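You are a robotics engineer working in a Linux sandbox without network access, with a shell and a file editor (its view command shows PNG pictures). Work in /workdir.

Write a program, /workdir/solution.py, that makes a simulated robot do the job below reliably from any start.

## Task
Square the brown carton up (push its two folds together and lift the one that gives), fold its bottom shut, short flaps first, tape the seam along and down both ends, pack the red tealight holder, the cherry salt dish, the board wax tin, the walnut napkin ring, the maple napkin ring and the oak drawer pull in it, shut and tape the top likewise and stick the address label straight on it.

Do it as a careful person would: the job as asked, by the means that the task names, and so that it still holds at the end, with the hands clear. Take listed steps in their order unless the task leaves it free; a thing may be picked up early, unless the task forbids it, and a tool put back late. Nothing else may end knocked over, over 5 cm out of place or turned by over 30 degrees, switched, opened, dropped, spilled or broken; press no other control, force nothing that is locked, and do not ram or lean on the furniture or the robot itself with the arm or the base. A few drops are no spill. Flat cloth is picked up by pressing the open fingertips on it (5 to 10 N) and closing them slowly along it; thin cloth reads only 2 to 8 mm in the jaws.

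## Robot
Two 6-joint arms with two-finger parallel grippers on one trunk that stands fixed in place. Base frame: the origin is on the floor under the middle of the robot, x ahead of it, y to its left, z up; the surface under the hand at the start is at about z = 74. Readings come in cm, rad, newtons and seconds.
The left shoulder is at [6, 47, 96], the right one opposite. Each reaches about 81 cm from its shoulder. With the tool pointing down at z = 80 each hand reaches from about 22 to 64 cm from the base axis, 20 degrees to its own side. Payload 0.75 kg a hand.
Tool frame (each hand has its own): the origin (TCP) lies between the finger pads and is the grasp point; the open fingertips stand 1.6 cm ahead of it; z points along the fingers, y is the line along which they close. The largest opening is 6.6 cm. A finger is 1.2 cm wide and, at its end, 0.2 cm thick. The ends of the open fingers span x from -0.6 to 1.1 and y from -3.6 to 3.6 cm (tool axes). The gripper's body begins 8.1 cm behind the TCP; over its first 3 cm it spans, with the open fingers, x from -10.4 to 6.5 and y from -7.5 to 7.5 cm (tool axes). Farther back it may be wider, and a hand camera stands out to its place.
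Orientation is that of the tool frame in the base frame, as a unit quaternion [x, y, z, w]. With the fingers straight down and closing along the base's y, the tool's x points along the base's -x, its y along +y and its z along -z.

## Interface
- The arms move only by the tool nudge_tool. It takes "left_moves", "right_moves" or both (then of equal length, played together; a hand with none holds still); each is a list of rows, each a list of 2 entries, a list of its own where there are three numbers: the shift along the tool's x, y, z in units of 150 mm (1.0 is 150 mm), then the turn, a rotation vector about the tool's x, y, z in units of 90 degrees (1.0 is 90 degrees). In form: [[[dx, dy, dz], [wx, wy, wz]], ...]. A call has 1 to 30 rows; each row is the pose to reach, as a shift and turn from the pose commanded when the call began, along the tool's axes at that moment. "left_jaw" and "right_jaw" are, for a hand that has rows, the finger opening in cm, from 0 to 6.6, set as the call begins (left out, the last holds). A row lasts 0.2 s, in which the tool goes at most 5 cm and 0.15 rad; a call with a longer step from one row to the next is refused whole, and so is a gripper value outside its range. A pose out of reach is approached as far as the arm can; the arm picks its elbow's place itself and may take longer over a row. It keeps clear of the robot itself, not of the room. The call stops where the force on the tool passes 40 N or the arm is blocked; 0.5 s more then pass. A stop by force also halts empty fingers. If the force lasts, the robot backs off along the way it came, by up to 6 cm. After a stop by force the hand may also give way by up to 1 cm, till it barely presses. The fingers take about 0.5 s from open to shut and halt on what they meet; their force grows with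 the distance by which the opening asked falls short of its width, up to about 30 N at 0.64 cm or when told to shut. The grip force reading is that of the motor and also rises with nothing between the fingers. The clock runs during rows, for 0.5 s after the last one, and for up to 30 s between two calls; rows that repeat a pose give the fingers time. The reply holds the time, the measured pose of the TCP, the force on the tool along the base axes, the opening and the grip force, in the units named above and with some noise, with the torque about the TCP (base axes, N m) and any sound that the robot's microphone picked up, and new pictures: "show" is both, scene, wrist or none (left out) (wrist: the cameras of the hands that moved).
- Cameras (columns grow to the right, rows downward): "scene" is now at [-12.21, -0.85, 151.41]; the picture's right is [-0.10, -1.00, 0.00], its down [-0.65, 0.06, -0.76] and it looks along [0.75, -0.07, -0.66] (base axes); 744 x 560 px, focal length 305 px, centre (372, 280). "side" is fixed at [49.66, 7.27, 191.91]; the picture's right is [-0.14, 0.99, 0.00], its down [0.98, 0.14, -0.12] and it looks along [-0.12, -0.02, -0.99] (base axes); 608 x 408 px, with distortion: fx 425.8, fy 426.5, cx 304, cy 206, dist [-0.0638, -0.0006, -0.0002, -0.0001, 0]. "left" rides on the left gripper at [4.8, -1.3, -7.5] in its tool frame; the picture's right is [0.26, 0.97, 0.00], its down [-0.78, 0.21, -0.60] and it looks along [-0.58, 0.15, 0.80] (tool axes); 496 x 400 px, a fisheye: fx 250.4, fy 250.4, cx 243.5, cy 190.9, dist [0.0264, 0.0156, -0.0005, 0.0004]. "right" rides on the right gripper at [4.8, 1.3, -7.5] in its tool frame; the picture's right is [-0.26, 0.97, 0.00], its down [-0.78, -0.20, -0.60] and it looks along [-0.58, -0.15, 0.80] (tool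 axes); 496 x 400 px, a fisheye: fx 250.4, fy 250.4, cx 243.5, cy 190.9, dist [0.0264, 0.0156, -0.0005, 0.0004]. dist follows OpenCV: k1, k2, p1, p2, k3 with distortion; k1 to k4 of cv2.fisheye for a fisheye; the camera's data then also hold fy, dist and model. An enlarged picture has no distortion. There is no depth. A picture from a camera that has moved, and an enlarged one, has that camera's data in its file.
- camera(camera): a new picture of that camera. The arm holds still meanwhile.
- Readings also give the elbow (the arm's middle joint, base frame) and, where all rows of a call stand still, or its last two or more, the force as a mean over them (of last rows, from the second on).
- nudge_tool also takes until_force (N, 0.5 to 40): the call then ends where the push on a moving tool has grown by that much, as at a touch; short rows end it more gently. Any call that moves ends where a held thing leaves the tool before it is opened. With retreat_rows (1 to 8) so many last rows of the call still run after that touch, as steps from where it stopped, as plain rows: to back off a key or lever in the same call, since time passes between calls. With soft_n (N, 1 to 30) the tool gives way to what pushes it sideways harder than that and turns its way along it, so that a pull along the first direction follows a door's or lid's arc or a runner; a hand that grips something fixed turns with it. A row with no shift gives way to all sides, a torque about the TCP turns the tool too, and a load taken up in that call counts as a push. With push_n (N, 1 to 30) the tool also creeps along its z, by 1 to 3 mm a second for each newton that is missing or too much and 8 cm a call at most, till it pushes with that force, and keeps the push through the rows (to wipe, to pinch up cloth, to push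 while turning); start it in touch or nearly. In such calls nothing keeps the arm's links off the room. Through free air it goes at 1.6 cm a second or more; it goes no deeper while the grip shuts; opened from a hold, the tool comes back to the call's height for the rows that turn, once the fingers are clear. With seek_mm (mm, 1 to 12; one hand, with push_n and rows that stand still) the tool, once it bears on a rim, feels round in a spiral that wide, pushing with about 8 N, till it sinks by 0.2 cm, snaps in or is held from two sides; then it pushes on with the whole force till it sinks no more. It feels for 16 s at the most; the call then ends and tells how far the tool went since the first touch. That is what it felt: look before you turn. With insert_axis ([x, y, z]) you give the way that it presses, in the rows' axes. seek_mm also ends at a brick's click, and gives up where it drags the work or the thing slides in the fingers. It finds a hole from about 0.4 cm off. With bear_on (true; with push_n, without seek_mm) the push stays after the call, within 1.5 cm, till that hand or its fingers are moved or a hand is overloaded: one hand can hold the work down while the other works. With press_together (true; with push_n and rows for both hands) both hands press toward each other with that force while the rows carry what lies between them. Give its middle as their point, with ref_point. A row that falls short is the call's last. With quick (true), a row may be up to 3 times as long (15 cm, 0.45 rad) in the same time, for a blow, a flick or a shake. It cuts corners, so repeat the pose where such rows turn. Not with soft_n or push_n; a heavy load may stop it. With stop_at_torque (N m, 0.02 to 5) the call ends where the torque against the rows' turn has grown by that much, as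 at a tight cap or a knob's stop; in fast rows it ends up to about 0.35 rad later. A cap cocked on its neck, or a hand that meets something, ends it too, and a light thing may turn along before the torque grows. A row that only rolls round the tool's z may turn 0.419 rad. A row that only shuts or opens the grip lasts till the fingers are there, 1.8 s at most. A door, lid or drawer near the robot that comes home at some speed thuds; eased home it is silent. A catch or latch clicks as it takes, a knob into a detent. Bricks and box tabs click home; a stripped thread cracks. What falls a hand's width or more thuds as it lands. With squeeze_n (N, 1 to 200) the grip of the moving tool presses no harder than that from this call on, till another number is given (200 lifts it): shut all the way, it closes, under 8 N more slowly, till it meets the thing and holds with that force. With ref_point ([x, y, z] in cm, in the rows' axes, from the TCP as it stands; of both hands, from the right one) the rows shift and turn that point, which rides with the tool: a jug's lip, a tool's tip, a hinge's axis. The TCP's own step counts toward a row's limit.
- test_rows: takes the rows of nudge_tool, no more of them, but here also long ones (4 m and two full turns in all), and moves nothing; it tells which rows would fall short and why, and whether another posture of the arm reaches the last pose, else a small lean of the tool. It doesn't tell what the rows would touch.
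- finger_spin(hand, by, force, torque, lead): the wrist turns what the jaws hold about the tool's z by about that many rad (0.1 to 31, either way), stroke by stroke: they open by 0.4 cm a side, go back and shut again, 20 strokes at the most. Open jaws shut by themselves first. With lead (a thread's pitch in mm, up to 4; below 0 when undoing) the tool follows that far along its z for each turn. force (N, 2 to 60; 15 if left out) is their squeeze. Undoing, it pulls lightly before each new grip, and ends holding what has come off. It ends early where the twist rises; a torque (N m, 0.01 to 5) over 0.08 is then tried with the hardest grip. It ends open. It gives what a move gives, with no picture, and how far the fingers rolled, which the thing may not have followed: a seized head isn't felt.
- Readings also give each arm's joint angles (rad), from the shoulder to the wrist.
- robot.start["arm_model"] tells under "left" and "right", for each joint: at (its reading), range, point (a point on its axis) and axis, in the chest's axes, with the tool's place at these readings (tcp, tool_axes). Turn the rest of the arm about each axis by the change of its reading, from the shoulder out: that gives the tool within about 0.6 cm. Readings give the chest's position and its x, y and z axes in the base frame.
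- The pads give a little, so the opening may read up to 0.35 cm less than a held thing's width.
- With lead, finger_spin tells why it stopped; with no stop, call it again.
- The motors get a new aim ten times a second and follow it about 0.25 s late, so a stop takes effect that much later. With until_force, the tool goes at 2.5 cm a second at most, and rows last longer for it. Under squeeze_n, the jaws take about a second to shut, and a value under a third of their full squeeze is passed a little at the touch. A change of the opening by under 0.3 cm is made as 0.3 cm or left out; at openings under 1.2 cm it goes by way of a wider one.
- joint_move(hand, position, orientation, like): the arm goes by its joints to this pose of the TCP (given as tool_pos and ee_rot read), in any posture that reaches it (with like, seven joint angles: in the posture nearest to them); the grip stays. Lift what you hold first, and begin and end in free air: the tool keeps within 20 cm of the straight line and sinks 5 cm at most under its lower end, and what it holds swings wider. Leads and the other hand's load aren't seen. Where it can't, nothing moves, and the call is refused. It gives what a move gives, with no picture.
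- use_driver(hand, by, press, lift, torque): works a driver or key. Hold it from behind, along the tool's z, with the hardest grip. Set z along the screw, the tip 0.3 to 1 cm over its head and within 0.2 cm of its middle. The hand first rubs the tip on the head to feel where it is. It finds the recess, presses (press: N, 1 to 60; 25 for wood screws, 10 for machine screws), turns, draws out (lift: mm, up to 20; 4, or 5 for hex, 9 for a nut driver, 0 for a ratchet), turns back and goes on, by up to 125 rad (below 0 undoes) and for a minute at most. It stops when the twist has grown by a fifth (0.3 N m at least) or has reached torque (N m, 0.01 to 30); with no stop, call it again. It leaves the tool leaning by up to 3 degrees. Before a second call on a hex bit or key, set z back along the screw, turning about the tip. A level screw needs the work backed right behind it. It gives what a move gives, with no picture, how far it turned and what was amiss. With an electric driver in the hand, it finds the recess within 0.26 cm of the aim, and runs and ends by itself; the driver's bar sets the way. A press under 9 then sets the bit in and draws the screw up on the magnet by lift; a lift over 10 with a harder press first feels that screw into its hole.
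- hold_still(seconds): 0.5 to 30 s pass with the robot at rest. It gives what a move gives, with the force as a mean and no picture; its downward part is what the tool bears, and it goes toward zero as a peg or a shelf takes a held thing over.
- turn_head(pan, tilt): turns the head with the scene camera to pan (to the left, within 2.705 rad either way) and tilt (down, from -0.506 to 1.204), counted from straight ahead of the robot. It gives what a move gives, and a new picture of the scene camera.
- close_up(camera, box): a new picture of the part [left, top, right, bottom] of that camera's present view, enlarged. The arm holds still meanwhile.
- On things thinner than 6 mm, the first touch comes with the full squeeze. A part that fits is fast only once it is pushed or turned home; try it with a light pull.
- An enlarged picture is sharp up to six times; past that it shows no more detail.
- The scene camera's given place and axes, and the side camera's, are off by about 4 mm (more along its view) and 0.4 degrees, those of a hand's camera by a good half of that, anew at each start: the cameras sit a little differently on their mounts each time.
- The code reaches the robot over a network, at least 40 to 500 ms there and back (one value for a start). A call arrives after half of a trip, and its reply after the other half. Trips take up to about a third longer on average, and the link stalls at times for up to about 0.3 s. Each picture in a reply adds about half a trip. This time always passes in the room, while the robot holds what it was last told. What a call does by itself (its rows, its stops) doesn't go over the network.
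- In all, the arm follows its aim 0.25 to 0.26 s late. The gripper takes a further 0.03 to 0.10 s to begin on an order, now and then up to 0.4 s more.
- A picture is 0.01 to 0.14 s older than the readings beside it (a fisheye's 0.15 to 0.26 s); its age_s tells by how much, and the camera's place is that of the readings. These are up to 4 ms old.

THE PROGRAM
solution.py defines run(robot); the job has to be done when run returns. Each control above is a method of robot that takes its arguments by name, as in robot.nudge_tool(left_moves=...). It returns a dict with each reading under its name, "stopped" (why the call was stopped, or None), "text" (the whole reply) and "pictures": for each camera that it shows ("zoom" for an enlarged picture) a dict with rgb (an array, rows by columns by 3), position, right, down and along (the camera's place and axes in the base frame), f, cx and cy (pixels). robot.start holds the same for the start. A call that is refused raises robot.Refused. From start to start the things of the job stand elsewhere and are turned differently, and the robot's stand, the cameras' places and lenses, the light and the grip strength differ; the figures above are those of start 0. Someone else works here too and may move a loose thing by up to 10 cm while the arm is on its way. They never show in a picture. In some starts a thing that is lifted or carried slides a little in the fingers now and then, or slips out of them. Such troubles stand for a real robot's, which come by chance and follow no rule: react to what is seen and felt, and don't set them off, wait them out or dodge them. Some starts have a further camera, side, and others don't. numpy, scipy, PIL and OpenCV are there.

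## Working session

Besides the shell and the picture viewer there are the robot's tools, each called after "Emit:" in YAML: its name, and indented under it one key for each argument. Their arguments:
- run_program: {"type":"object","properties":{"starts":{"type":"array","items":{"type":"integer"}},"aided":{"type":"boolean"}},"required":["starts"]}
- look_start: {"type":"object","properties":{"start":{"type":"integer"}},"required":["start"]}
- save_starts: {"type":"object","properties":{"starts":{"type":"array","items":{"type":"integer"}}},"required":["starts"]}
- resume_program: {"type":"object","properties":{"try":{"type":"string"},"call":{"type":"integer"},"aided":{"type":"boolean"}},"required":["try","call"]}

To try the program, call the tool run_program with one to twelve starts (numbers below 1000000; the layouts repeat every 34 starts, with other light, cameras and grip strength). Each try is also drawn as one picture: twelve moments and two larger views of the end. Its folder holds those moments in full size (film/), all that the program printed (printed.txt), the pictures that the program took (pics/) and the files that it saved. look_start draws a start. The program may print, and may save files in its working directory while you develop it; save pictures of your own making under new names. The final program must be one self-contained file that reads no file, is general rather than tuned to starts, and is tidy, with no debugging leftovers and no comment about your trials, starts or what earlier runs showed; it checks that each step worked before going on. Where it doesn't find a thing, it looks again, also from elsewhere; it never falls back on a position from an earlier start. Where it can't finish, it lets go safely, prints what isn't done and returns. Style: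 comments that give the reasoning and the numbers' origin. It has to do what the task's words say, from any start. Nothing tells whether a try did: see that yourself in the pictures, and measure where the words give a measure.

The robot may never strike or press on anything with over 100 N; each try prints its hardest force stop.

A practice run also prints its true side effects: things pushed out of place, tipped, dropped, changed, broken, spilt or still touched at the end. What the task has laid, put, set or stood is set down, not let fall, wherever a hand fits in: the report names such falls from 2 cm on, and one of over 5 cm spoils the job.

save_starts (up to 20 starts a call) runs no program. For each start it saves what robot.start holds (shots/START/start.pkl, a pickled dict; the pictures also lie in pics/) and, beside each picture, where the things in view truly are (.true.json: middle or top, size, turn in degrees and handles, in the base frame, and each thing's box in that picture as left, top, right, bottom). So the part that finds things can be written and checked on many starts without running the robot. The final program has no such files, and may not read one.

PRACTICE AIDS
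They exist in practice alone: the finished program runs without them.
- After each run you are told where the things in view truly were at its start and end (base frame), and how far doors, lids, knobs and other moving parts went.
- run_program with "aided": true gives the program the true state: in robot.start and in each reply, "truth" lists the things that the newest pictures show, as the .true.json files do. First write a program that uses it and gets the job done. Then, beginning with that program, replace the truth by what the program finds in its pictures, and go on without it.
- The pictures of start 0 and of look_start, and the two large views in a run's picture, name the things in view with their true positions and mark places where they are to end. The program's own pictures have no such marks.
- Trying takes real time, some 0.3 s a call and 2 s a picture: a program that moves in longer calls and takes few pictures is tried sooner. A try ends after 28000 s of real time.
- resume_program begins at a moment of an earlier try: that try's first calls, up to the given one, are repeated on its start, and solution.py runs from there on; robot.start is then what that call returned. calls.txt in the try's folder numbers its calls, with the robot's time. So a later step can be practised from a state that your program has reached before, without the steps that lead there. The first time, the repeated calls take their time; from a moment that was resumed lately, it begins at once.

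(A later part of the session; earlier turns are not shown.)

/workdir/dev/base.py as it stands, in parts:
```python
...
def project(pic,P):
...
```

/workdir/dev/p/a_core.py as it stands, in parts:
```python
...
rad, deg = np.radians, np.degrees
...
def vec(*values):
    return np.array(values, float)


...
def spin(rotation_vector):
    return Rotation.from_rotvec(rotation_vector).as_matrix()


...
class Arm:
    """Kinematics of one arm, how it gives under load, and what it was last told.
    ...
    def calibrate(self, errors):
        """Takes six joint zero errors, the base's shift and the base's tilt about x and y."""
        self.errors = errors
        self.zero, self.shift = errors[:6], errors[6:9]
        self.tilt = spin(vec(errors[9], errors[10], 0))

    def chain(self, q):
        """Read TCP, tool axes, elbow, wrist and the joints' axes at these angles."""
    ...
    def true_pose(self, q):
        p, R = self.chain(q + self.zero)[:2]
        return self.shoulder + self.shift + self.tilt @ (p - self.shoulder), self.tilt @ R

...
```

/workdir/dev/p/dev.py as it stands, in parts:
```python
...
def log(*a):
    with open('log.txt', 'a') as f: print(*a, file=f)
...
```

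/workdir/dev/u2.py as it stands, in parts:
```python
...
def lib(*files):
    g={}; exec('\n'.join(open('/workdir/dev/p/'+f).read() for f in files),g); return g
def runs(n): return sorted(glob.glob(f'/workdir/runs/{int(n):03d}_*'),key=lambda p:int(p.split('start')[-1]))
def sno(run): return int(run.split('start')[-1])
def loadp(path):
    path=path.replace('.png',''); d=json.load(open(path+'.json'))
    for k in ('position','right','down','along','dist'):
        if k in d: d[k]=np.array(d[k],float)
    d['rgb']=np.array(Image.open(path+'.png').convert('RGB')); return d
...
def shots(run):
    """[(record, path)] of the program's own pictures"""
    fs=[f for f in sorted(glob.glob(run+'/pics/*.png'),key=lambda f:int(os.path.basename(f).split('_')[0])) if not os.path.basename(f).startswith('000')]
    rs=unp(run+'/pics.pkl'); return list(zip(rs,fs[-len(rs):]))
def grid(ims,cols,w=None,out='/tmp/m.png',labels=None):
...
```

```bash
cd /workdir/dev; cat base.py | sed -n 1,400p
```

```text
import numpy as np, json, time, pickle, re
import cv2
from scipy.spatial.transform import Rotation as Rot
from PIL import Image
np.set_printoptions(precision=2, suppress=True, linewidth=200)
rad=np.radians; deg=np.degrees
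X,Y,Z=np.eye(3)
def unit(v):
    v=np.asarray(v,float); return v/np.linalg.norm(v)
def rot(axis,ang): return Rot.from_rotvec(unit(axis)*ang).as_matrix()
def rotvec(R): return Rot.from_matrix(R).as_rotvec()
def frame(z,y):
    z=unit(z); y=unit(np.asarray(y,float)-z*np.dot(y,z)); return np.column_stack([np.cross(y,z),y,z])
def frame_zx(z,x):
    z=unit(z); x=unit(np.asarray(x,float)-z*np.dot(x,z)); return np.column_stack([x,np.cross(z,x),z])
def V(*a): return np.array(a,float)
DOWN=frame(-Z,Y)
SIDE={'left':1.0,'right':-1.0}
LO=V(-3.054,-1.815,0.035,-3.054,-1.8326,-3.054); HI=V(3.054,1.2217,3.107,3.054,2.199,3.054)
UP,FORE,HAND,BEND=30.59,30.0,20.0,0.1974
def fk0(hand,q):
    s=SIDE[hand]
    R1=rot(Z,-s*q[0]); sh=V(6,47*s,96)
    el=sh+R1@rot(Y,q[1]+BEND)@Z*UP
    R3=R1@rot(Y,q[1]+q[2]); wr=el+R3@Z*FORE
    R=R3@rot(Z,-s*q[3])@rot(Y,q[4])@rot(Z,-s*q[5])
    return wr+R@Z*HAND,R,el,wr
def ik0(hand,p,R):
    s=SIDE[hand]; w=p-R[:,2]*HAND-V(6,47*s,96)
    d=np.linalg.norm(w); c=(d*d-UP*UP-FORE*FORE)/(2*UP*FORE)
    if abs(c)>1: return []
    e=np.arccos(c); a=np.arctan2(np.hypot(w[0],w[1]),w[2])-np.arctan2(FORE*np.sin(e),UP+FORE*np.cos(e))
    q1=-s*np.arctan2(w[1],w[0]); q2=a-BEND; q3=e+BEND
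    M=(rot(Z,-s*q1)@rot(Y,q2+q3)).T@R
    out=[]
    for sg in (1,-1):
        q5=sg*np.arccos(np.clip(M[2,2],-1,1))
        q4=np.arctan2(sg*M[1,2],sg*M[0,2]); q6=np.arctan2(sg*M[2,1],-sg*M[2,0])
        q=V(q1,q2,q3,-s*q4,q5,-s*q6)
        out.append(q)
    return out
CAL={h:[np.zeros(6),np.zeros(3)] for h in SIDE}
def cal27():
    CAL['left']=[rad([-1.28,.09,-.48,3.84,.05,0]),V(-.17,.27,-.03)]; CAL['right']=[rad([-.38,-.12,-.15,1.76,3.77,0]),V(1.26,-.28,-.16)]
def fk(hand,q):
    p,R,el,wr=fk0(hand,q+CAL[hand][0]); c=CAL[hand][1]; return p+c,R,el+c,wr+c
def ik(hand,p,R):
    qs=[(q-CAL[hand][0]+np.pi)%(2*np.pi)-np.pi for q in ik0(hand,p-CAL[hand][1],R)]
    return [q for q in qs if np.all(q>=LO) and np.all(q<=HI)]
SOFT=rad([0.5,0.14,0.14,1.0,0.4,4.0]); RUB=rad([0.1,0.23,0.2,0.18,0.22,0.17]); BIAS=rad([0,0.2,-0.14,0,0,-0.1])
def torques(h,q,loads):
    s=SIDE[h]; p,R,el,wr=fk0(h,q); sh=V(6,47*s,96); R1=rot(Z,-s*q[0]); R3=R1@rot(Y,q[1]+q[2])
    ax=[(-s*Z,sh),(R1@Y,sh),(R1@Y,el),(-s*R3@Z,wr),(R3@rot(Z,-s*q[3])@Y,wr),(-s*R[:,2],wr)]
    fs=[(-9.81*m*Z,c,j) for m,c,j in [(0.8,sh+0.7*(el-sh),1),(0.75,(el+wr)/2,2),(0.12,wr+3*R[:,2],4),(0.75,wr+R@V(-1,0,10),5)]]+[(F,p+R@c,5) for F,c in loads]
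    return np.array([sum(np.cross(c-o,F)@a for F,c,j in fs if j>=i)/100 for i,(a,o) in enumerate(ax)])
def lag(h,q,way,loads=(),press=()):
    t=torques(h,q,loads)*SOFT
    return (torques(h,q,list(loads)+list(press))*SOFT if press else t)+BIAS-way*(RUB+0.55*np.abs(t))
def q6(q7): return np.delete(np.asarray(q7,float),2)
def q7(q): return [float(v) for v in np.insert(q,2,0.0)]

def log(*a):
    with open('log.txt','a') as f: print(*a,file=f)
class Bot:
    def __init__(s,robot):
        s.rb=robot; s.r=robot.start; s.cmd={}; s.nom={}; s.qd={}; s.way={h:np.zeros(6) for h in SIDE}; s.load={h:[] for h in SIDE}; s.push={h:np.zeros(3) for h in SIDE}; s.push_at={h:V(0,0,1.6) for h in SIDE}; s.n=0; s.lenient=False; s.quiet=False; s.heard=[]; s.truth={}; s.seen={}
        for h in SIDE: s.sync(h)
        s.take(s.r,False)
    def take(s,r,count=True):
        if count: s.n+=1
        if 'left_tool_pos' in r: s.r=r
        if r.get('truth'): s.truth={t['name']:t for t in r['truth']}; s.seen.update(s.truth)
        return r
    def read(s,h): return np.array(s.r[h+'_tool_pos'],float),Rot.from_quat(s.r[h+'_ee_rot']).as_matrix()
    def pose(s,h):
        q=s.q(h); p,R=fk(h,q)[:2]; return p+s.read(h)[0]-fk0(h,q)[0],R
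    def sync(s,h): s.cmd[h]=s.pose(h); s.nom[h]=s.read(h); s.qd[h]=s.q(h)
    def force(s,h): return np.array(s.r[h+'_force'],float)
    def q(s,h): return q6(s.r[h+'_joint angles'])
    def jmove(s,h,p,R,like=None):
        qs=ik(h,p,R)
        if not qs: log('  UNREACHABLE jmove',h,p); raise SystemExit
        like=s.q(h) if like is None else like
        q=min(qs,key=lambda a:np.abs(a-like).sum()); s.way[h]=np.clip((q-s.q(h))/rad(2),-1,1)*0.7; s.qd[h]=q
        q=q-lag(h,q,s.way[h],s.load[h]); p0,R0=fk0(h,q)[:2]
        r=s.take(s.rb.joint_move(hand=h,position=[float(v) for v in p0],orientation=[float(v) for v in Rot.from_matrix(R0).as_quat()],like=q7(q)))
        s.cmd[h]=(np.array(p,float),R); s.nom[h]=(p0,R0); s.push[h]=np.zeros(3)
        if r['stopped']: log('  jmove stopped',r['stopped']); s.sync(h)
        return r
    def move(s,left=None,right=None,step=4.0,turn=0.12,hold=0,press={},**kw):
        ways={h:([w] if isinstance(w,tuple) else list(w)) for h,w in (('left',left),('right',right)) if w is not None}
        n=max(len(w) for w in ways.values())
        rows={h:[] for h in ways}; push={h:[] for h in ways}; last={h:s.cmd[h]+(s.push[h],) for h in ways}
        for i in range(n):
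            tg={h:w[min(i,len(w)-1)] for h,w in ways.items()}
            tg={h:(np.asarray(t[0],float),last[h][1] if t[1] is None else t[1],t[2] if len(t)>2 else np.zeros(3)) for h,t in tg.items()}
            k=1
            for h in ways:
                k=max(k,int(np.ceil(max(np.linalg.norm(tg[h][0]-last[h][0])/step,np.linalg.norm(tg[h][2]-last[h][2])/step/4)-1e-6)),int(np.ceil(np.linalg.norm(rotvec(last[h][1].T@tg[h][1]))/turn-1e-6)))
            for h in ways:
                p0,R0,F0=last[h]; p1,R1,F1=tg[h]; w=rotvec(R0.T@R1)
                rows[h]+=[(p0+(p1-p0)*j/k,R0@Rot.from_rotvec(w*j/k).as_matrix()) for j in range(1,k+1)]
                push[h]+=[F0+(F1-F0)*j/k for j in range(1,k+1)]
                last[h]=tg[h]
        nom={h:[] for h in ways}
        for h in ways:
            q=s.qd[h]; w=s.way[h]
            for i,(p,R) in enumerate(rows[h]):
                qs=ik(h,p,R)
                if not qs: log(f'  UNREACHABLE {h} row {i} of {len(rows[h])}',p); raise SystemExit
                q2=min(qs,key=lambda a:np.abs(a-q).sum())
                if np.abs(q2-q).max()>0.9: log(f'  JUMP {h} row {i} of {len(rows[h])}',q,q2); raise SystemExit
                w=np.clip(w+(q2-q)/rad(0.08),-1,1); q=q2
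                nom[h].append(fk0(h,q-lag(h,q,w,s.load[h],press.get(h,[])+[(push[h][i],s.push_at[h])]))[:2])
            s.qd[h]=q; s.way[h]=w; s.push[h]=last[h][2]
        rows0,nom0=rows,nom; rows={h:[] for h in ways}; nom={h:[] for h in ways}
        for i in range(len(next(iter(rows0.values())))):
            prev={h:nom0[h][i-1] if i else s.nom[h] for h in ways}
            k=max(int(np.ceil(max(np.linalg.norm(nom0[h][i][0]-prev[h][0])/4.9,np.linalg.norm(rotvec(prev[h][1].T@nom0[h][i][1]))/0.148,1e-6))) for h in ways)
            for h in ways:
                (p0,R0),(p1,R1)=prev[h],nom0[h][i]
                for j in range(1,k+1): rows[h].append(rows0[h][i]); nom[h].append((p0+(p1-p0)*j/k,R0@Rot.from_rotvec(rotvec(R0.T@R1)*j/k).as_matrix()))
        for h in ways: rows[h]+=[rows[h][-1]]*hold; nom[h]+=[nom[h][-1]]*hold
        N=len(next(iter(rows.values())))
        for a in range(0,N,30):
            args=dict(kw)
            for h in ways:
                p0,R0=s.nom[h]
                if 'axis' in args: args['insert_axis']=(s.cmd[h][1].T@args.pop('axis')).tolist()
                args[h+'_moves']=[[(R0.T@(p-p0)/15).tolist(),(rotvec(R0.T@R)/(np.pi/2)).tolist()] for p,R in nom[h][a:a+30]]
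            r=s.take(s.rb.nudge_tool(**args))
            for h in ways:
                s.cmd[h]=rows[h][a:a+30][-1]; s.nom[h]=nom[h][a:a+30][-1]
                if r['stopped']: s.sync(h)
            ex=[l for l in r['text'].split('\n') if not re.match(r'(time|left_|right_|chest|head|truth)',l) and 'joints allow' not in l and 'stops so far' not in l and l.strip()]
            if r['stopped']: ex=[l for l in ex if r['stopped'][:20] not in l]
            s.heard+=[w.strip() for l in ex if l.startswith('heard') for w in l[6:].split(',')]
            if s.quiet: ex=[l for l in ex if not l.startswith('heard')]
            if ex: log('  text:',' / '.join(ex)[:300])
            if r['stopped']:
                log('  stopped:',r['stopped'].replace('stopped in ','').replace('the force on the tool ','').replace('changed by as much as was asked','TOUCH').split(';')[0][:150])
                if 'until_force' not in kw and not s.lenient: s.st('STOP'); raise SystemExit
                break
        return r
    def arc(s,h,p,R,q0=None):
        q0=s.qd[h] if q0 is None else q0; qs=ik(h,p,R)
        if not qs: log('  UNREACHABLE arc',h,p); raise SystemExit
        q=min(qs,key=lambda a:np.abs(a-q0).sum()+9*(a[4]*q0[4]<0)); k=int(np.abs(q-q0).max()/0.11)+1
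        return [fk(h,q0+(q-q0)*j/k)[:2] for j in range(1,k+1)]
    def rel(s,h,d,**kw):
        return s.move(**{h:(s.cmd[h][0]+np.asarray(d,float),None)},**kw)
    def jaw(s,h,w,n=3,**kw):
        return s.move(**{h:s.cmd[h]+(s.push[h],),h+'_jaw':w},hold=n-1,**kw)
    def shot(s,name,cam='scene',box=None):
        r=s.take(s.rb.camera(camera=cam) if box is None else s.rb.close_up(camera=cam,box=[int(b) for b in box]))
        pic=r['pictures'][cam if box is None else 'zoom']
        if box is None and cam=='scene': s.sc=pic
        if name: Image.fromarray(pic['rgb']).save(f'{name}.png')
        return pic
    def st(s,tag='',hands='lr',tr=None):
        with open('rec.pkl','ab') as fh: pickle.dump(dict(n=s.n,tag=tag,state={k:v for k,v in s.__dict__.items() if k not in('rb','r','sc')},cmd=dict(s.cmd),truth=dict(s.seen),r={k:v for k,v in s.r.items() if k not in('pictures','text','truth','arm_model')}),fh)
        o=f'[{s.n}] {tag}'; f=lambda v,n=1:','.join(f'{x:.{n}f}' for x in v)
        for h in SIDE:
            if h[0] in hands:
                p,R=s.pose(h); o+=f' | {h[0]} p={f(p)} e={f(p-s.cmd[h][0])} F={f(s.force(h),0)} w={s.r[h+"_gripper_width"]}'
        log(o+(' | '+s.trs(tr) if tr else ''))
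    def restore(s,run,n):
        import glob
        with open(glob.glob(f'/workdir/runs/{run:03d}_*')[0]+'/rec.pkl','rb') as f:
            while True:
                r=pickle.load(f)
                if r['n']>=n: break
        assert r['n']==n; s.__dict__.update(r['state']); s.take(s.r,False)
    def fake(s,name,**kw):
        if getattr(type(s.rb),'is_mock',False): s.seen[name].update(kw)
    def tr(s): log('    T:',s.trs('all'))
    def trs(s,keys):
        o=[]
        for n,t in s.truth.items():
            if n=='brown carton': o.insert(0,f'C {t["centre"]} yaw {t["yaw"]:.0f} tilt {t["tilt"]}')
            elif 'now' in t: o.append(''.join(w[0] for w in n[13:].replace(" flap","").replace("bottom","B").replace("top","T").split())+f'={t["now"]:.0f}')
        return ' '.join(sorted(x for x in o if keys=='all' or x[0]=='C' or x[:2] in keys.split()))
def project(pic,P):
    d=np.asarray(P,float)-pic['position']
    x,y,z=d@pic['right'],d@pic['down'],d@pic['along']
    m=pic.get('model')
    if m=='fisheye':
        r=np.hypot(x,y)+1e-12; t=np.arctan2(r,z); k=pic['dist']; t2=t*t
        td=t*(1+t2*(k[0]+t2*(k[1]+t2*(k[2]+t2*k[3])))); u,v=x*td/r,y*td/r
    else:
        u,v=x/z,y/z
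        if m=='radial':
            k1,k2,p1,p2,k3=pic['dist']; r2=u*u+v*v; g=1+r2*(k1+r2*(k2+r2*k3))
            u,v=u*g+2*p1*u*v+p2*(r2+2*u*u),v*g+p1*(r2+2*v*v)+2*p2*u*v
    return np.stack([pic['cx']+pic['f']*u,pic['cy']+pic.get('fy',pic['f'])*v],-1)
def ray(pic,uv):
    uv=np.asarray(uv,float); u=(uv[...,0]-pic['cx'])/pic['f']; v=(uv[...,1]-pic['cy'])/pic.get('fy',pic['f'])
    m=pic.get('model'); w=np.ones_like(u)
    if m=='fisheye':
        td=np.hypot(u,v)+1e-12; t=td.copy(); k=pic['dist']
        for _ in range(8):
            t2=t*t; t=td/(1+t2*(k[0]+t2*(k[1]+t2*(k[2]+t2*k[3]))))
        u,v,w=u*np.sin(t)/td,v*np.sin(t)/td,np.cos(t)
    elif m=='radial':
        k1,k2=pic['dist'][:2]; a,b=u,v
        for _ in range(8):
            r2=a*a+b*b; g=1+r2*(k1+r2*k2); a,b=u/g,v/g
        u,v=a,b
    d=u[...,None]*pic['right']+v[...,None]*pic['down']+w[...,None]*pic['along']
    return d/np.linalg.norm(d,axis=-1,keepdims=True)
def at_height(pic,uv,z):
    d=ray(pic,uv); return pic['position']+d*((z-pic['position'][2])/d[...,2])[...,None]
def boxat(pic,P,half):
    c=project(pic,P); k=pic['f']*half/np.dot(np.asarray(P)-pic['position'],pic['along']); H,W=pic['rgb'].shape[:2]
    return [max(0,c[0]-k),max(0,c[1]-k*H/W),min(W,c[0]+k),min(H,c[1]+k*H/W)]

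def tip(p,R,y=0.0,x=0.0): return (np.asarray(p,float)-R@V(x,y,1.6),R)
CAM_AT={'left':V(4.8,-1.3,-7.5),'right':V(4.8,1.3,-7.5)}
def settle(b,h,p,R=None,n=3,tol=0.08,axes=V(1,1,1)):
    for i in range(n):
        e=(p-b.pose(h)[0])*axes
        if np.abs(e).max()<tol: break
        b.move(**{h:(b.cmd[h][0]+e,R)},hold=1)
def flat(b):
    c=b.seen['brown carton']; a=rad(c['yaw']); u=V(np.cos(a),np.sin(a),0); v=np.cross(Z,u)
    c0=V(*c['centre']); c0[2]=74; A=c0-11*u
    return A,A+22*u,A+38*u,u,v
```

```bash
cd /workdir/dev; cat fitcal2.py; cat mock.py; cat layouts.py; cat ../runs/070_start4/pics/*_zoom.json | head -c 1200; ls ../runs/070_start4 ../runs/070_start4/pics | head -60
```

```text
from fitcal import *
for run in ['044_start27','044_start3']:
    D=pickle.load(open(f'../runs/{run}/cal.pkl','rb'))
    for h in SIDE:
        d=[x for x in D if x['h']==h]; sh=V(6,47*SIDE[h],96)
        P=np.array([x['t']['centre'] for x in d]); G=np.array([grav(h,x['q']) for x in d])
        def res(v,mode):
            o=[]
            for x,g,Pt in zip(d,G,P):
                dq=v[3:9].copy()
                if 'g' in mode: dq+=v[15:21]*g
                p,R=fk(h,x['q']+dq)[:2]; p0,R0=fk(h,x['q'])[:2]
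                p=p-p0+x['pose'][0]+R@v[:3]
                if 'r' in mode: p=sh+Rot.from_rotvec(v[12:15]*V(1,1,0)).apply(p-sh)
                if 'c' in mode: p=p+v[9:12]
                o.append(p-Pt)
            return np.r_[np.ravel(o),v[3:9]*0.1,v[9:12]*0.01,v[12:]*0.1]
        for mode in ('c','r','cr','crg'):
            r=least_squares(res,np.zeros(21),args=(mode,)); v=r.x
            print(run[4:],h[0],f'{mode:3s} rms {np.sqrt(np.mean(r.fun[:3*len(d)]**2)):.3f} t',v[:3],'off',deg(v[3:8]),'c',v[9:12],'r',deg(v[12:14]),'g' if 'g' in mode else '',deg(v[16:20]) if 'g' in mode else '')
        Q=np.array([x['q'] for x in d]); Qc=np.array([x['qc'] for x in d]); E=deg(Q-Qc)[1:]; S=np.sign(np.diff(Qc,axis=0))
        for j in range(6):
            A=np.c_[np.ones(len(E)),G[1:,j],S[:,j]]; k=np.linalg.lstsq(A,E[:,j],rcond=None)[0]
            print('    j',j+1,'const,g,sign',k,'rms %.2f of %.2f'%((A@k-E[:,j]).std(),E[:,j].std()),'g range %.1f %.1f'%(G[:,j].min(),G[:,j].max()))
"""dry run: python3 mock.py RUN TAG  -> runs solution.py kinematically from that record"""
import sys,os,glob,pickle,runpy,copy
sys.path.insert(0,'/workdir/dev')
import util; from base import *
run=glob.glob(f'/workdir/runs/{int(sys.argv[1]):03d}_*')[0]; st=run.split('start')[1]
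S=pickle.load(open(f'/workdir/shots/{int(st)%34}/start.pkl','rb'))
rs=util.recs(run); seen={}
for r in rs:
    seen.update(r['truth'])
    if r['n']>=int(sys.argv[2]): break
class M:
    Refused=RuntimeError; is_mock=True
    def __init__(s):
        s.r=dict(r['r']); s.r['truth']=list(seen.values()); s.r['text']=''; s.r['stopped']=None; s.r['pictures']=dict(S['pictures']); s.r['pictures']['zoom']=S['pictures']['scene']; s.start=dict(s.r); s.n=0
    def put(s,h,p,R,like=None):
        qs=[q for q in ik0(h,p,R) if np.all(q>=LO) and np.all(q<=HI)]; q0=q6(like if like is not None else s.r[h+'_joint angles'])
        if qs: s.r[h+'_joint angles']=q7(min(qs,key=lambda a:np.abs(a-q0).sum()))
        s.r[h+'_tool_pos']=list(p); s.r[h+'_ee_rot']=list(Rot.from_matrix(R).as_quat())
    def nudge_tool(s,**k):
        for h in SIDE:
            if h+'_moves' in k:
                p=np.array(s.r[h+'_tool_pos']); R=Rot.from_quat(s.r[h+'_ee_rot']).as_matrix()
                rows=k[h+'_moves']
                if 'until_force' in k: rows=rows[:max(1,len(rows)//2)]
                for d,w in rows: s.put(h,p+R@np.array(d)*15,R@Rot.from_rotvec(np.array(w)*np.pi/2).as_matrix())
        for h in SIDE:
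            if h+'_jaw' in k: s.r[h+'_gripper_width']=max(k[h+'_jaw'],2.2)
        o=dict(s.r)
        if 'until_force' in k: o['stopped']='changed by as much as was asked'
        return o
    def joint_move(s,hand,position,orientation,like=None):
        s.put(hand,np.array(position),Rot.from_quat(orientation).as_matrix(),like); return dict(s.r)
    def __getattr__(s,n): return lambda **k: dict(s.r)
os.makedirs('/tmp/mock',exist_ok=True); os.chdir('/tmp/mock')
for f in glob.glob('*'): os.remove(f)
try: runpy.run_path('/workdir/solution.py')['run'](M()); print('mock ok')
except SystemExit: print('mock ABORT', open('log.txt').read()[-500:])
import json,glob,numpy as np
def things(n):
    T={}
    for f in sorted(glob.glob(f'/workdir/shots/{n}/pics/*.true.json')):
        for t in json.load(open(f))['things']: T.setdefault(t['name'],t)
    return T
GOODS=['red tealight holder','cherry salt dish','board wax tin','walnut napkin ring','maple napkin ring','oak drawer pull']
if __name__=='__main__':
  for n in range(34):
    T=things(n); f=lambda k:(f"{T[k]['centre'][0]:.0f},{T[k]['centre'][1]:.0f}@{T[k]['yaw']:.0f}" if k in T else '-')
    g=np.array([T[k]['centre'] for k in GOODS if k in T])
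    print(n,'C',f('brown carton'),'gun',f('red tape gun'),'lab',f('address label'),'board',f('order board'),'goods x %.0f-%.0f y %.0f-%.0f'%(g[:,0].min(),g[:,0].max(),g[:,1].min(),g[:,1].max()) if len(g) else '',len(g))
{"position": [-12.55, 0.0, 150.69], "right": [-0.0005, -1.0, 0.0], "down": [-0.7172, 0.0004, -0.6969], "along": [0.6969, -0.0004, -0.7172], "f": 921.8, "cx": 375.0, "cy": 142.0, "age_s": 0.03}{"position": [-12.55, 0.0, 150.69], "right": [-0.0005, -1.0, 0.0], "down": [-0.7172, 0.0004, -0.6969], "along": [0.6969, -0.0004, -0.7172], "f": 1536.3, "cx": 1082.0, "cy": 55.0, "age_s": 0.043}{"position": [-12.55, 0.0, 150.69], "right": [-0.0005, -1.0, 0.0], "down": [-0.7172, 0.0004, -0.6969], "along": [0.6969, -0.0004, -0.7172], "f": 1843.6, "cx": -168.0, "cy": 49.0, "age_s": 0.042}{"position": [-12.55, 0.0, 150.69], "right": [-0.0005, -1.0, 0.0], "down": [-0.7172, 0.0004, -0.6969], "along": [0.6969, -0.0004, -0.7172], "f": 1843.6, "cx": -438.0, "cy": 211.0, "age_s": 0.042}{"position": [-12.55, 0.0, 150.69], "right": [-0.0005, -1.0, 0.0], "down": [-0.7172, 0.0004, -0.6969], "along": [0.6969, -0.0004, -0.7172], "f": 1843.6, "cx": 1338.0, "cy": -143.0, "age_s": 0.026}{"position": [-12.54, 0.0, 150.69], "right": [-0.0005, -1.0, 0.0], "down": [-0.7172, 0.0004, -0.6969], "along": [0.6969, -0.0004, -0.7172], "f": 1843.6, "cx": 1086.0, "cy": 37.0, "age_s": 0.043}{"position": [-12.54, 0.0, 150.69],../runs/070_start4:
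calls.txt
film
film.png
log.txt
pics
pics.pkl
printed.txt
solution.py

../runs/070_start4/pics:
000_left.json
000_left.png
000_right.json
000_right.png
000_scene.json
000_scene.png
000_side.json
000_side.png
003_scene.json
003_scene.png
004_scene.json
004_scene.png
005_zoom.json
005_zoom.png
006_zoom.json
006_zoom.png
007_zoom.json
007_zoom.png
008_zoom.json
008_zoom.png
010_zoom.json
010_zoom.png
013_zoom.json
013_zoom.png
015_zoom.json
015_zoom.png
018_zoom.json
018_zoom.png
020_zoom.json
020_zoom.png
023_zoom.json
023_zoom.png
025_zoom.json
025_zoom.png
027_zoom.json
027_zoom.png
030_zoom.json
030_zoom.png
032_zoom.json
032_zoom.png
035_zoom.json
035_zoom.png
037_zoom.json
037_zoom.png
041_zoom.json
041_zoom.png
044_zoom.json
044_zoom.png
046_zoom.json
```

```bash
cd /workdir/dev; cat > /tmp/a.py <<'E'
from u2 import *
g=lib('a_core.py'); globals().update(g)
from base import project
ims=[]
for run in runs(70)[4:5]:
    S=shots(run)
    for i in (6,7,8,9,10,11,13,14,15,18,21,24):
        rec,path=S[i]; pic=loadp(path); arm=Arm('left',1) if i<18 else Arm('right',-1)
        q=np.delete(np.array(rec['reading'][arm.name+'_joint angles']),2); p,R=arm.true_pose(q)
        im=pic['rgb'].copy()
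        for y in (-3.3,3.3):
            for x in (-0.5,0.5):
                a,b=project(pic,np.array([p+R@vec(x*.4,y,1.6),p+R@vec(x*3,y,-2)]))
                cv2.line(im,tuple(a.astype(int)),tuple(b.astype(int)),(0,255,0),1)
        ims.append(im[100:460,150:600])
grid(ims,4)
E
python3 /tmp/a.py 2>&1 || (cp /tmp/a.py . && python3 a.py)
```

```text
Traceback (most recent call last):
  File "/tmp/a.py", line 1, in <module>
    from u2 import *
ModuleNotFoundError: No module named 'u2'
```

View /tmp/m.png

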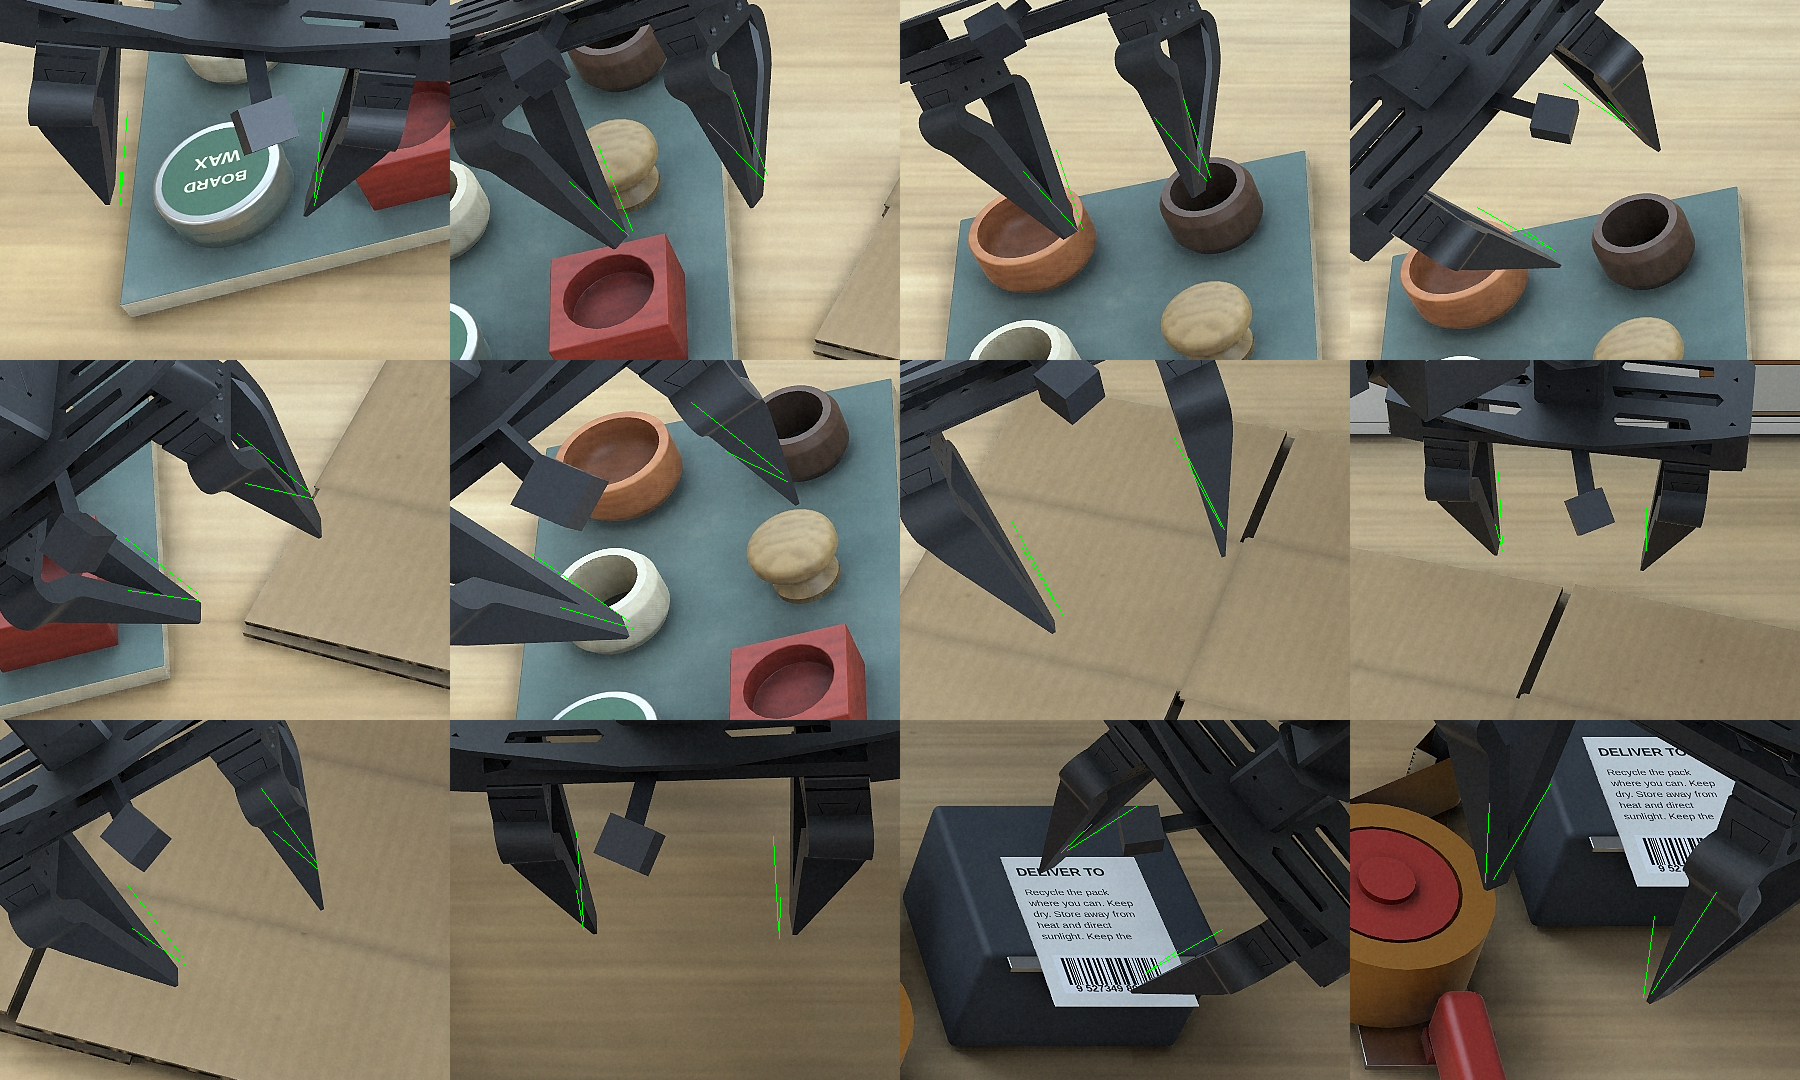

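```bash
cd /workdir/dev; rm -f a.py; cat > p/b_sight.py <<'E'


# ---------------------------------------------------------------------------------------------
# Pictures
# ---------------------------------------------------------------------------------------------

class View:
    """A picture without distortion, and the camera that took it."""

    def __init__(self, picture, mount=np.zeros(6)):
        self.rgb = np.asarray(picture['rgb'], np.float32)
        self.size = vec(*self.rgb.shape[1::-1])
        self.f, self.centre = picture['f'], vec(picture['cx'], picture['cy'])
        self.given = vec(*picture['position']), np.array(
            [picture['right'], picture['down'], picture['along']], float)
        self.remount(mount)

    def remount(self, mount):
        """Corrects the camera by a shift and a rotation vector in its own axes."""
        position, axes = self.given
        self.position, self.axes = position + mount[:3] @ axes, spin(mount[3:]).T @ axes

    def project(self, points):
        local = (np.asarray(points, float) - self.position) @ self.axes.T
        return self.centre + self.f * local[..., :2] / local[..., 2:]

    def rays(self, pixels):
        flat = (np.asarray(pixels, float) - self.centre) / self.f
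        return flat @ self.axes[:2] + self.axes[2]

    def onto(self, pixels, z):
        """Where these pixels lie if they show something at that height."""
        rays = self.rays(pixels)
        return self.position + rays * (z - self.position[2]) / rays[..., 2:]

    def scale(self, point):
        """Pixels to the cm at a point."""
        return self.f / ((point - self.position) @ self.axes[2])

    def shows(self, pixels, margin=2):
        return np.all((pixels >= margin) & (pixels <= self.size - 1 - margin), axis=-1)


def sample(image, pixels):
    """The image's values at any array of (column, row)."""
    pixels = np.asarray(pixels, np.float32)
    flat = pixels.reshape(-1, 2)
    padded = np.resize(flat, (len(flat) // 512 + 1, 512, 2))  # remap wants a modest 2-D map
    values = cv2.remap(image, padded, None, cv2.INTER_LINEAR, borderMode=cv2.BORDER_REPLICATE)
    return values.reshape(-1, *image.shape[2:])[:len(flat)].reshape(
        pixels.shape[:-1] + image.shape[2:])


def blurred(image, sigma):
    return cv2.GaussianBlur(image, (0, 0), sigma)


def peaks(strength, steps):
    """For each row: the step of its highest value, refined by a parabola, and that value."""
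    rows = np.arange(len(strength))
    best = np.argmax(strength[:, 1:-1], axis=1) + 1
    a, b, c = (strength[rows, best + i] for i in (-1, 0, 1))
    share = np.clip((a - c) / np.minimum(2 * (a - 2 * b + c), -1e-9), -0.5, 0.5)
    return steps[best] + share * (steps[1] - steps[0]), np.where((b >= a) & (b >= c), b, 0)


# ---------------------------------------------------------------------------------------------
# Calibration: the open fingertips, seen by the scene camera, tie the arms and the camera together
# ---------------------------------------------------------------------------------------------

# The last 3 cm of the open finger on the tool's +y side, as measured in enlarged pictures: four
# corners at the tip, then four farther back. The other finger is its mirror image.
FINGER = np.array([[-0.4, 3.3, 1.6], [0.4, 3.3, 1.6], [0.4, 3.5, 1.6], [-0.4, 3.5, 1.6],
                   [-1.5, 3.3, -1.4], [1.5, 3.3, -1.4], [1.5, 4.7, -1.4], [-1.5, 4.7, -1.4]])


def finger_outline(view, pose, corners):
    """Points on a finger's outline as weights of its corners, and the outward normals there."""
    pixels = view.project(pose[0] + corners @ pose[1].T)
    hull = cv2.convexHull(pixels.astype(np.float32), returnPoints=False).ravel()
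    weights, normals = [], []
    for a, b in zip(hull, np.roll(hull, -1)):
        along = pixels[b] - pixels[a]
        length = np.linalg.norm(along)
        if min(a, b) < 4 and length > 1:  # between two rear corners the finger goes on
            count = int(length / 6) + 1
            for share in (np.arange(count) + 0.5) / count:
                weights.append(np.eye(8)[a] * (1 - share) + np.eye(8)[b] * share)
                normals.append(vec(along[1], -along[0]) / length)
    return np.array(weights), np.array(normals)


class FingerShot:
    """One picture of an open hand, with the joint angles at which it was taken."""

    def __init__(self, view, arm, q, fine):
        self.view, self.arm, self.q, self.fine = view, arm, q, fine
        # The fingers are nearly black. In the logarithm their edges look alike in any light.
        self.bright = blurred(view.rgb.max(axis=2), 0.8)
        self.tone = np.log(self.bright + 15)
        self.marks = None  # outline points in the tool frame, their normals, where they were seen

    def pose(self):
        p, R = self.arm.true_pose(self.q)
        return p + self.fine, R

    def outlines(self):
        p, R = self.pose()
        for corners in (FINGER, FINGER * vec(1, -1, 1)):
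            weights, normals = finger_outline(self.view, (p, R), corners)
            points = weights @ corners
            yield points, normals, self.view.project(p + points @ R.T)

    def search(self, reach):
        """Slides each finger's outline over the picture, up to reach cm, to its best fit."""
        tone = blurred(self.tone, 2.5)
        slope = np.dstack(np.gradient(tone)[::-1])
        span = np.arange(-1, 1, 2 / 70) * reach * self.view.scale(self.pose()[0])
        shifts = np.stack(np.meshgrid(span, span), -1).reshape(-1, 1, 2)
        marks = []
        for points, normals, pixels in self.outlines():
            rise = np.einsum('sij,ij->si', sample(slope, pixels + shifts), normals)
            fit = np.clip(rise / 0.07, -1, 1).mean(axis=1)
            if fit.max() > 0.55:
                marks.append((points, normals, pixels + shifts[np.argmax(fit)]))
        self.marks = [np.concatenate(column) for column in zip(*marks)]

    def snap(self, reach):
        """Looks for the step from dark to light within reach pixels of each outline point."""
        points, normals, pixels = (np.concatenate(column) for column in zip(*self.outlines()))
        steps = np.arange(-reach - 1, reach + 1.1, 0.5)
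        across = pixels[:, None] + steps[:, None] * normals[:, None]
        offset, _ = peaks(np.gradient(sample(self.bright, across), axis=1), steps)
        seen = pixels + offset[:, None] * normals
        inside, outside = (sample(self.tone, seen + k * normals) for k in (-2.5, 2.5))
        good = (outside - inside > 0.35) & (np.abs(offset) < reach) & self.view.shows(seen, 4)
        self.marks = [points[good], normals[good], seen[good]]

    def misses(self):
        """How far each mark lies off the outline, in pixels."""
        if not self.marks:
            return np.zeros(0)
        points, normals, seen = self.marks
        p, R = self.pose()
        return np.sum((self.view.project(p + points @ R.T) - seen) * normals, axis=1)
E
cat > c1.py <<'E'
from u2 import *
import time
g=lib('a_core.py','b_sight.py'); globals().update(g)
SPREAD=np.r_[rad([1,.7,.7,3,3,3]),.8,.8,.4,rad([.3,.3])]
CAM=np.r_[.4,.4,.6,rad([.4,.4,.4])]
def load(run):
    S=shots(run); arms=(Arm('left',1),Arm('right',-1)); out=[]
    for i in range(6,30):
        rec,path=S[i]; arm=arms[i>=18]; r=rec['reading']
        q=np.delete(np.array(r[arm.name+'_joint angles']),2)
        out.append(FingerShot(View(loadp(path)),arm,q,np.array(r[arm.name+'_tool_pos'])-arm.chain(q)[0]))
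    return arms,out
def apply(v,arms,sh):
    arms[0].calibrate(v[:11]*SPREAD); arms[1].calibrate(v[11:22]*SPREAD)
    for s in sh: s.view.remount(v[22:28]*CAM)
def fit(v,arms,sh,sig):
    def res(v):
        apply(v,arms,sh); m=np.concatenate([s.misses() for s in sh])/sig
        return np.r_[np.sign(m)*np.sqrt(2*np.log1p(m*m/2))/3,v]
    v=least_squares(res,v,max_nfev=25,ftol=1e-4).x; apply(v,arms,sh); return v
def calib(run):
    arms,sh=load(run); v=np.zeros(28)
    for s in sh: s.search(2.8)
    for sig in (15,5): v=fit(v,arms,sh,sig)
    for reach,sig in ((12,3),(6,1.5),(3,1)):
        for s in sh: s.snap(reach)
        v=fit(v,arms,sh,sig)
    return v,arms,sh
def draw(sh):
    ims=[]
    for s in sh:
        c=s.view.project(s.pose()[0]).astype(int); im=s.view.rgb.astype(np.uint8).copy()
        for pts,n,px in s.outlines():
            for a in px: cv2.circle(im,tuple(np.round(a).astype(int)),1,(0,255,0),-1)
        ims.append(np.pad(im,((200,200),(200,200),(0,0)))[c[1]+200-110:c[1]+200+110,c[0]+200-150:c[0]+200+150])
    return ims
if __name__=='__main__':
    for run in runs(70)[int(sys.argv[1]):int(sys.argv[2])]:
        t=time.time(); v,arms,sh=calib(run); m=np.concatenate([s.misses() for s in sh])
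        print(sno(run),f'{time.time()-t:.0f}s n={len(m)} med={np.median(np.abs(m)):.2f}','L',deg(arms[0].zero),arms[0].shift,'R',deg(arms[1].zero),arms[1].shift,'cam',v[22:]*np.r_[.4,.4,.6,.4,.4,.4])
        pickle.dump(v,open(f'/tmp/cal{sno(run)}.pkl','wb'))
    grid(draw(sh),6)
E
python3 c1.py 4 5
```

```text
4 2s n=754 med=1.07 L [ 0.65  0.1  -0.28 -2.42  1.18 -2.28] [ 0.1  -0.38 -0.02] R [ 0.78 -0.19  0.12 -2.49  1.54  2.92] [0.4  0.11 0.01] cam [-0.07  0.08 -0.21  0.13  0.15 -0.06]
```

View /tmp/m.png

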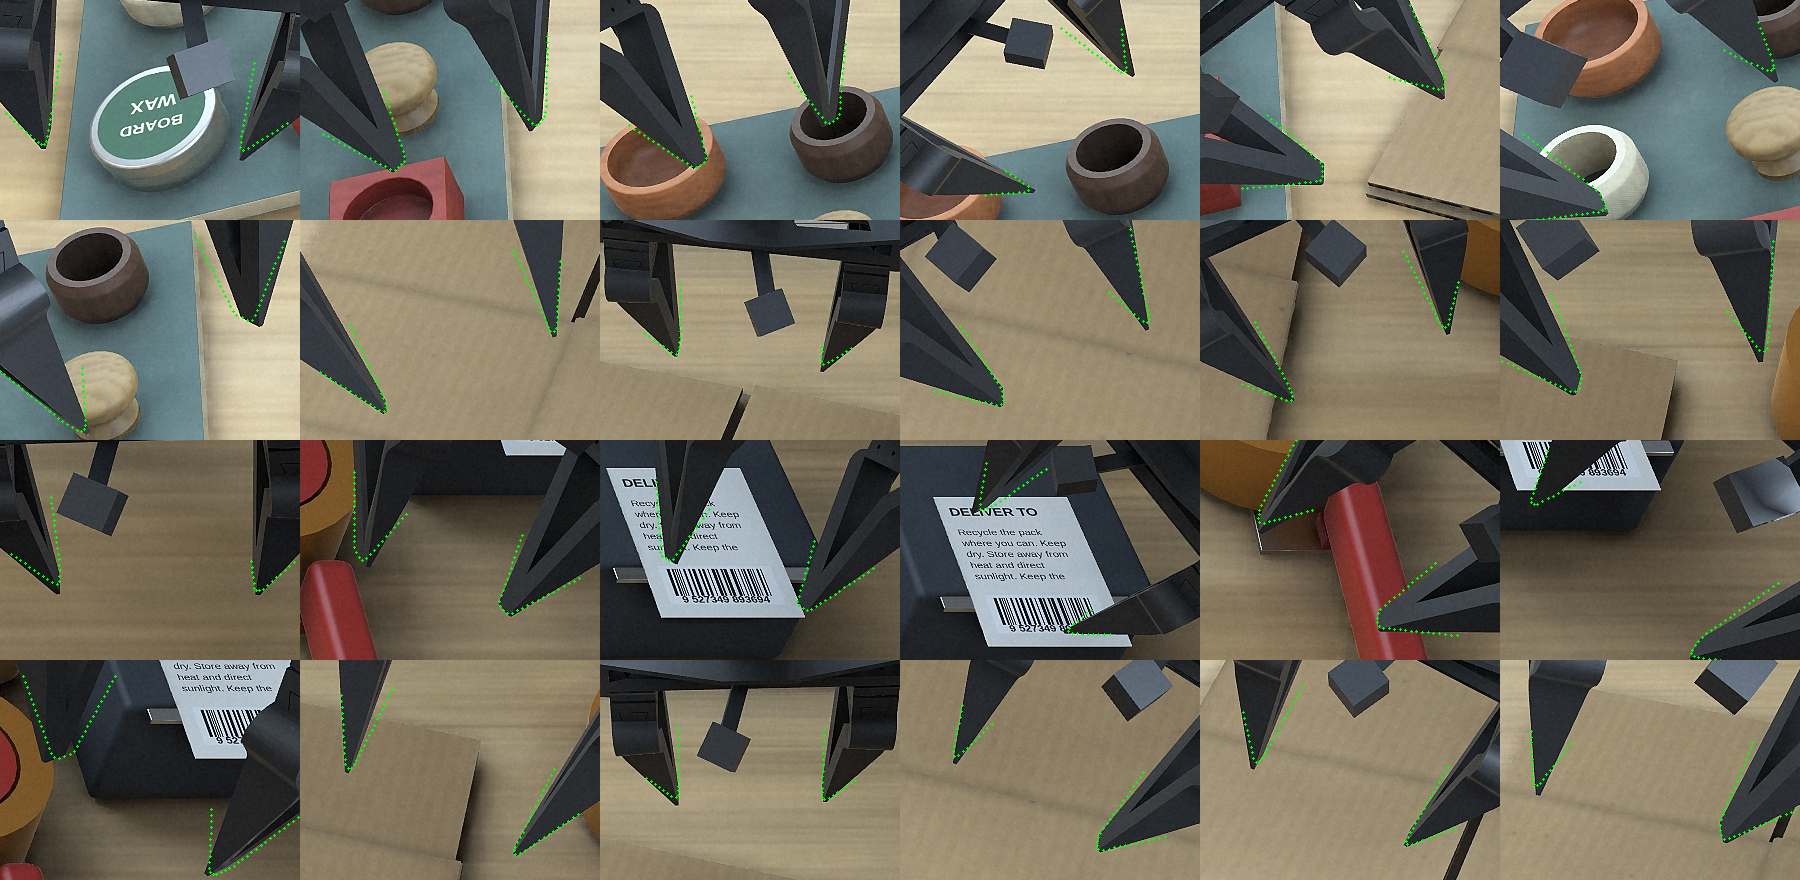

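```bash
cd /workdir/dev; cat > c2.py <<'E'
from c1 import *
import c1
data=[list(calib(r)) for r in runs(70)[:12:2]]
F=[FINGER.copy(),FINGER*vec(1,-1,1)]
def snap(s,reach):
    p,R=s.pose(); out=[]
    for k in (0,1):
        w,n=finger_outline(s.view,(p,R),F[k]); px=s.view.project(p+(w@F[k])@R.T)
        steps=np.arange(-reach-1,reach+1.1,0.5); across=px[:,None]+steps[:,None]*n[:,None]
        off,_=peaks(np.gradient(sample(s.bright,across),axis=1),steps); seen=px+off[:,None]*n
        i,o=(sample(s.tone,seen+k*n) for k in (-2.5,2.5)); good=(o-i>0.35)&(np.abs(off)<reach)&s.view.shows(seen,4)
        W=np.zeros((len(w),16)); W[:,8*k:8*k+8]=w; out.append((W[good],n[good],seen[good]))
    s.W,s.N,s.S=[np.concatenate(c) for c in zip(*out)]
def shape(u):
    G=[]
    for k in (0,1):
        a=u[14*k:14*k+14]; s=1-2*k
        f=FINGER.copy(); f[:4,0]+=a[[0,1,1,0]]; f[:4,1]+=a[[2,2,3,3]]; f[:4,2]+=a[4]; f[4:,0]+=a[5:9]; f[4:,1]+=a[9:13]
        G.append(f*vec(1,s,1))
    return G
u=np.zeros(28)
for reach,sig in ((10,3),(8,2),(5,1),(3,0.7),(3,0.5)):
    for d in data:
        for s in d[2]: snap(s,reach)
    def one(d,v,G):
        apply(v,d[1],d[2])
        for s in d[2]: s.marks=[s.W@G,s.N,s.S]
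        m=np.concatenate([s.misses() for s in d[2]])/sig
        return np.r_[np.sign(m)*np.sqrt(2*np.log1p(m*m/2))/3,v]
    for it in range(6):
        G=np.concatenate(shape(u)); H=np.zeros((28*7,28*7)); gv=np.zeros(28*7)
        for i,d in enumerate(data):
            r=one(d,d[0],G); J=np.zeros((len(r),28*7))
            for j in range(28):
                e=np.eye(28)[j]*1e-4
                J[:,j]=(one(d,d[0],np.concatenate(shape(u+e)))-r)/1e-4; J[:,28*(i+1)+j]=(one(d,d[0]+e,G)-r)/1e-4
            H+=J.T@J; gv+=J.T@r
        H[:28,:28]+=np.eye(28); gv[:28]+=u
        dx=-np.linalg.solve(H,gv); u+=dx[:28]
        for i,d in enumerate(data): d[0]=d[0]+dx[28*(i+1):28*(i+2)]
    F[:]=shape(u); G=np.concatenate(F)
    for d in data: one(d,d[0],G)
    m=np.concatenate([s.misses() for d in data for s in d[2]]); print(reach,len(m),np.median(np.abs(m)))
print(np.hstack(F))
for d in data: v,arms,_=d; print('L',deg(arms[0].zero),arms[0].shift,v[9:11]*.3,'R',deg(arms[1].zero),arms[1].shift,v[20:22]*.3,'cam',v[22:]*np.r_[.4,.4,.6,.4,.4,.4])
E
time python3 c2.py
```

```text
10 7318 0.3311992449374992
8 8062 0.26486546379051334
5 8120 0.2526744213155914
3 8031 0.2420524319896712
3 8035 0.23347175885596003
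[[-0.17  3.29  1.6  -0.15 -3.3   1.6 ]
 [ 0.83  3.29  1.6   0.85 -3.3   1.6 ]
 [ 0.83  3.44  1.6   0.85 -3.44  1.6 ]
 [-0.17  3.44  1.6  -0.15 -3.44  1.6 ]
 [-1.25  3.59 -1.4  -1.24 -3.61 -1.4 ]
 [ 1.45  3.63 -1.4   1.45 -3.62 -1.4 ]
 [ 1.42  4.79 -1.4   1.45 -4.79 -1.4 ]
 [-1.27  4.77 -1.4  -1.27 -4.78 -1.4 ]]
L [ 0.91  0.18 -0.11 -3.49  2.66  0.07] [ 0.66 -0.22 -0.14] [0.13 0.09] R [-1.31  0.13  0.22  5.26  1.25 -0.06] [ 0.8  -0.47 -0.09] [ 0.17 -0.1 ] cam [-0.28  0.07 -0.7   0.01 -0.05 -0.42]
L [ 0.08 -0.02 -0.31  0.42 -1.61  0.88] [-0.51  0.07  0.03] [ 0.11 -0.01] R [-0.05  0.14 -0.1  -0.8   1.07 -1.09] [0.09 0.23 0.08] [-0.09 -0.26] cam [-0.05 -0.03  0.58 -0.16  0.12  0.14]
L [ 0.7   0.19 -0.19 -2.43  1.23 -4.66] [ 0.17 -0.3  -0.06] [ 0.22 -0.09] R [ 0.78 -0.19  0.26 -2.56  1.47  0.18] [ 0.4   0.22 -0.07] [-0.12  0.03] cam [-0.12 -0.03 -0.24 -0.02  0.14 -0.01]
L [-1.23 -0.33 -0.22  4.37  2.27 -3.69] [0.87 0.65 0.09] [-0.09  0.25] R [-1.04 -0.12  0.19  3.44 -0.55 -1.08] [ 0.05 -0.11 -0.03] [ 0.19 -0.2 ] cam [ 0.04  0.17 -0.02  0.13  0.19 -0.23]
L [ 0.15  0.51 -0.47  0.49 -0.34  2.99] [ 0.27 -0.   -0.17] [-0.01 -0.21] R [ 0.23  0.04  0.32 -2.   -0.19  2.01] [ 0.16  0.21 -0.2 ] [-0.06 -0.07] cam [-0.16 -0.25 -0.38 -0.06 -0.02  0.22]
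L [ 0.62 -0.   -0.22 -0.65 -1.63 -0.66] [-0.06 -0.06  0.01] [0.22 0.02] R [ 0.37 -0.01 -0.06 -2.75  1.1  -1.8 ] [ 0.25  0.28 -0.29] [-0.23 -0.18] cam [-0.1  -0.2  -0.26  0.13  0.2  -0.03]
real	0m32.074s
user	0m54.872s
sys	0m1.434s
```

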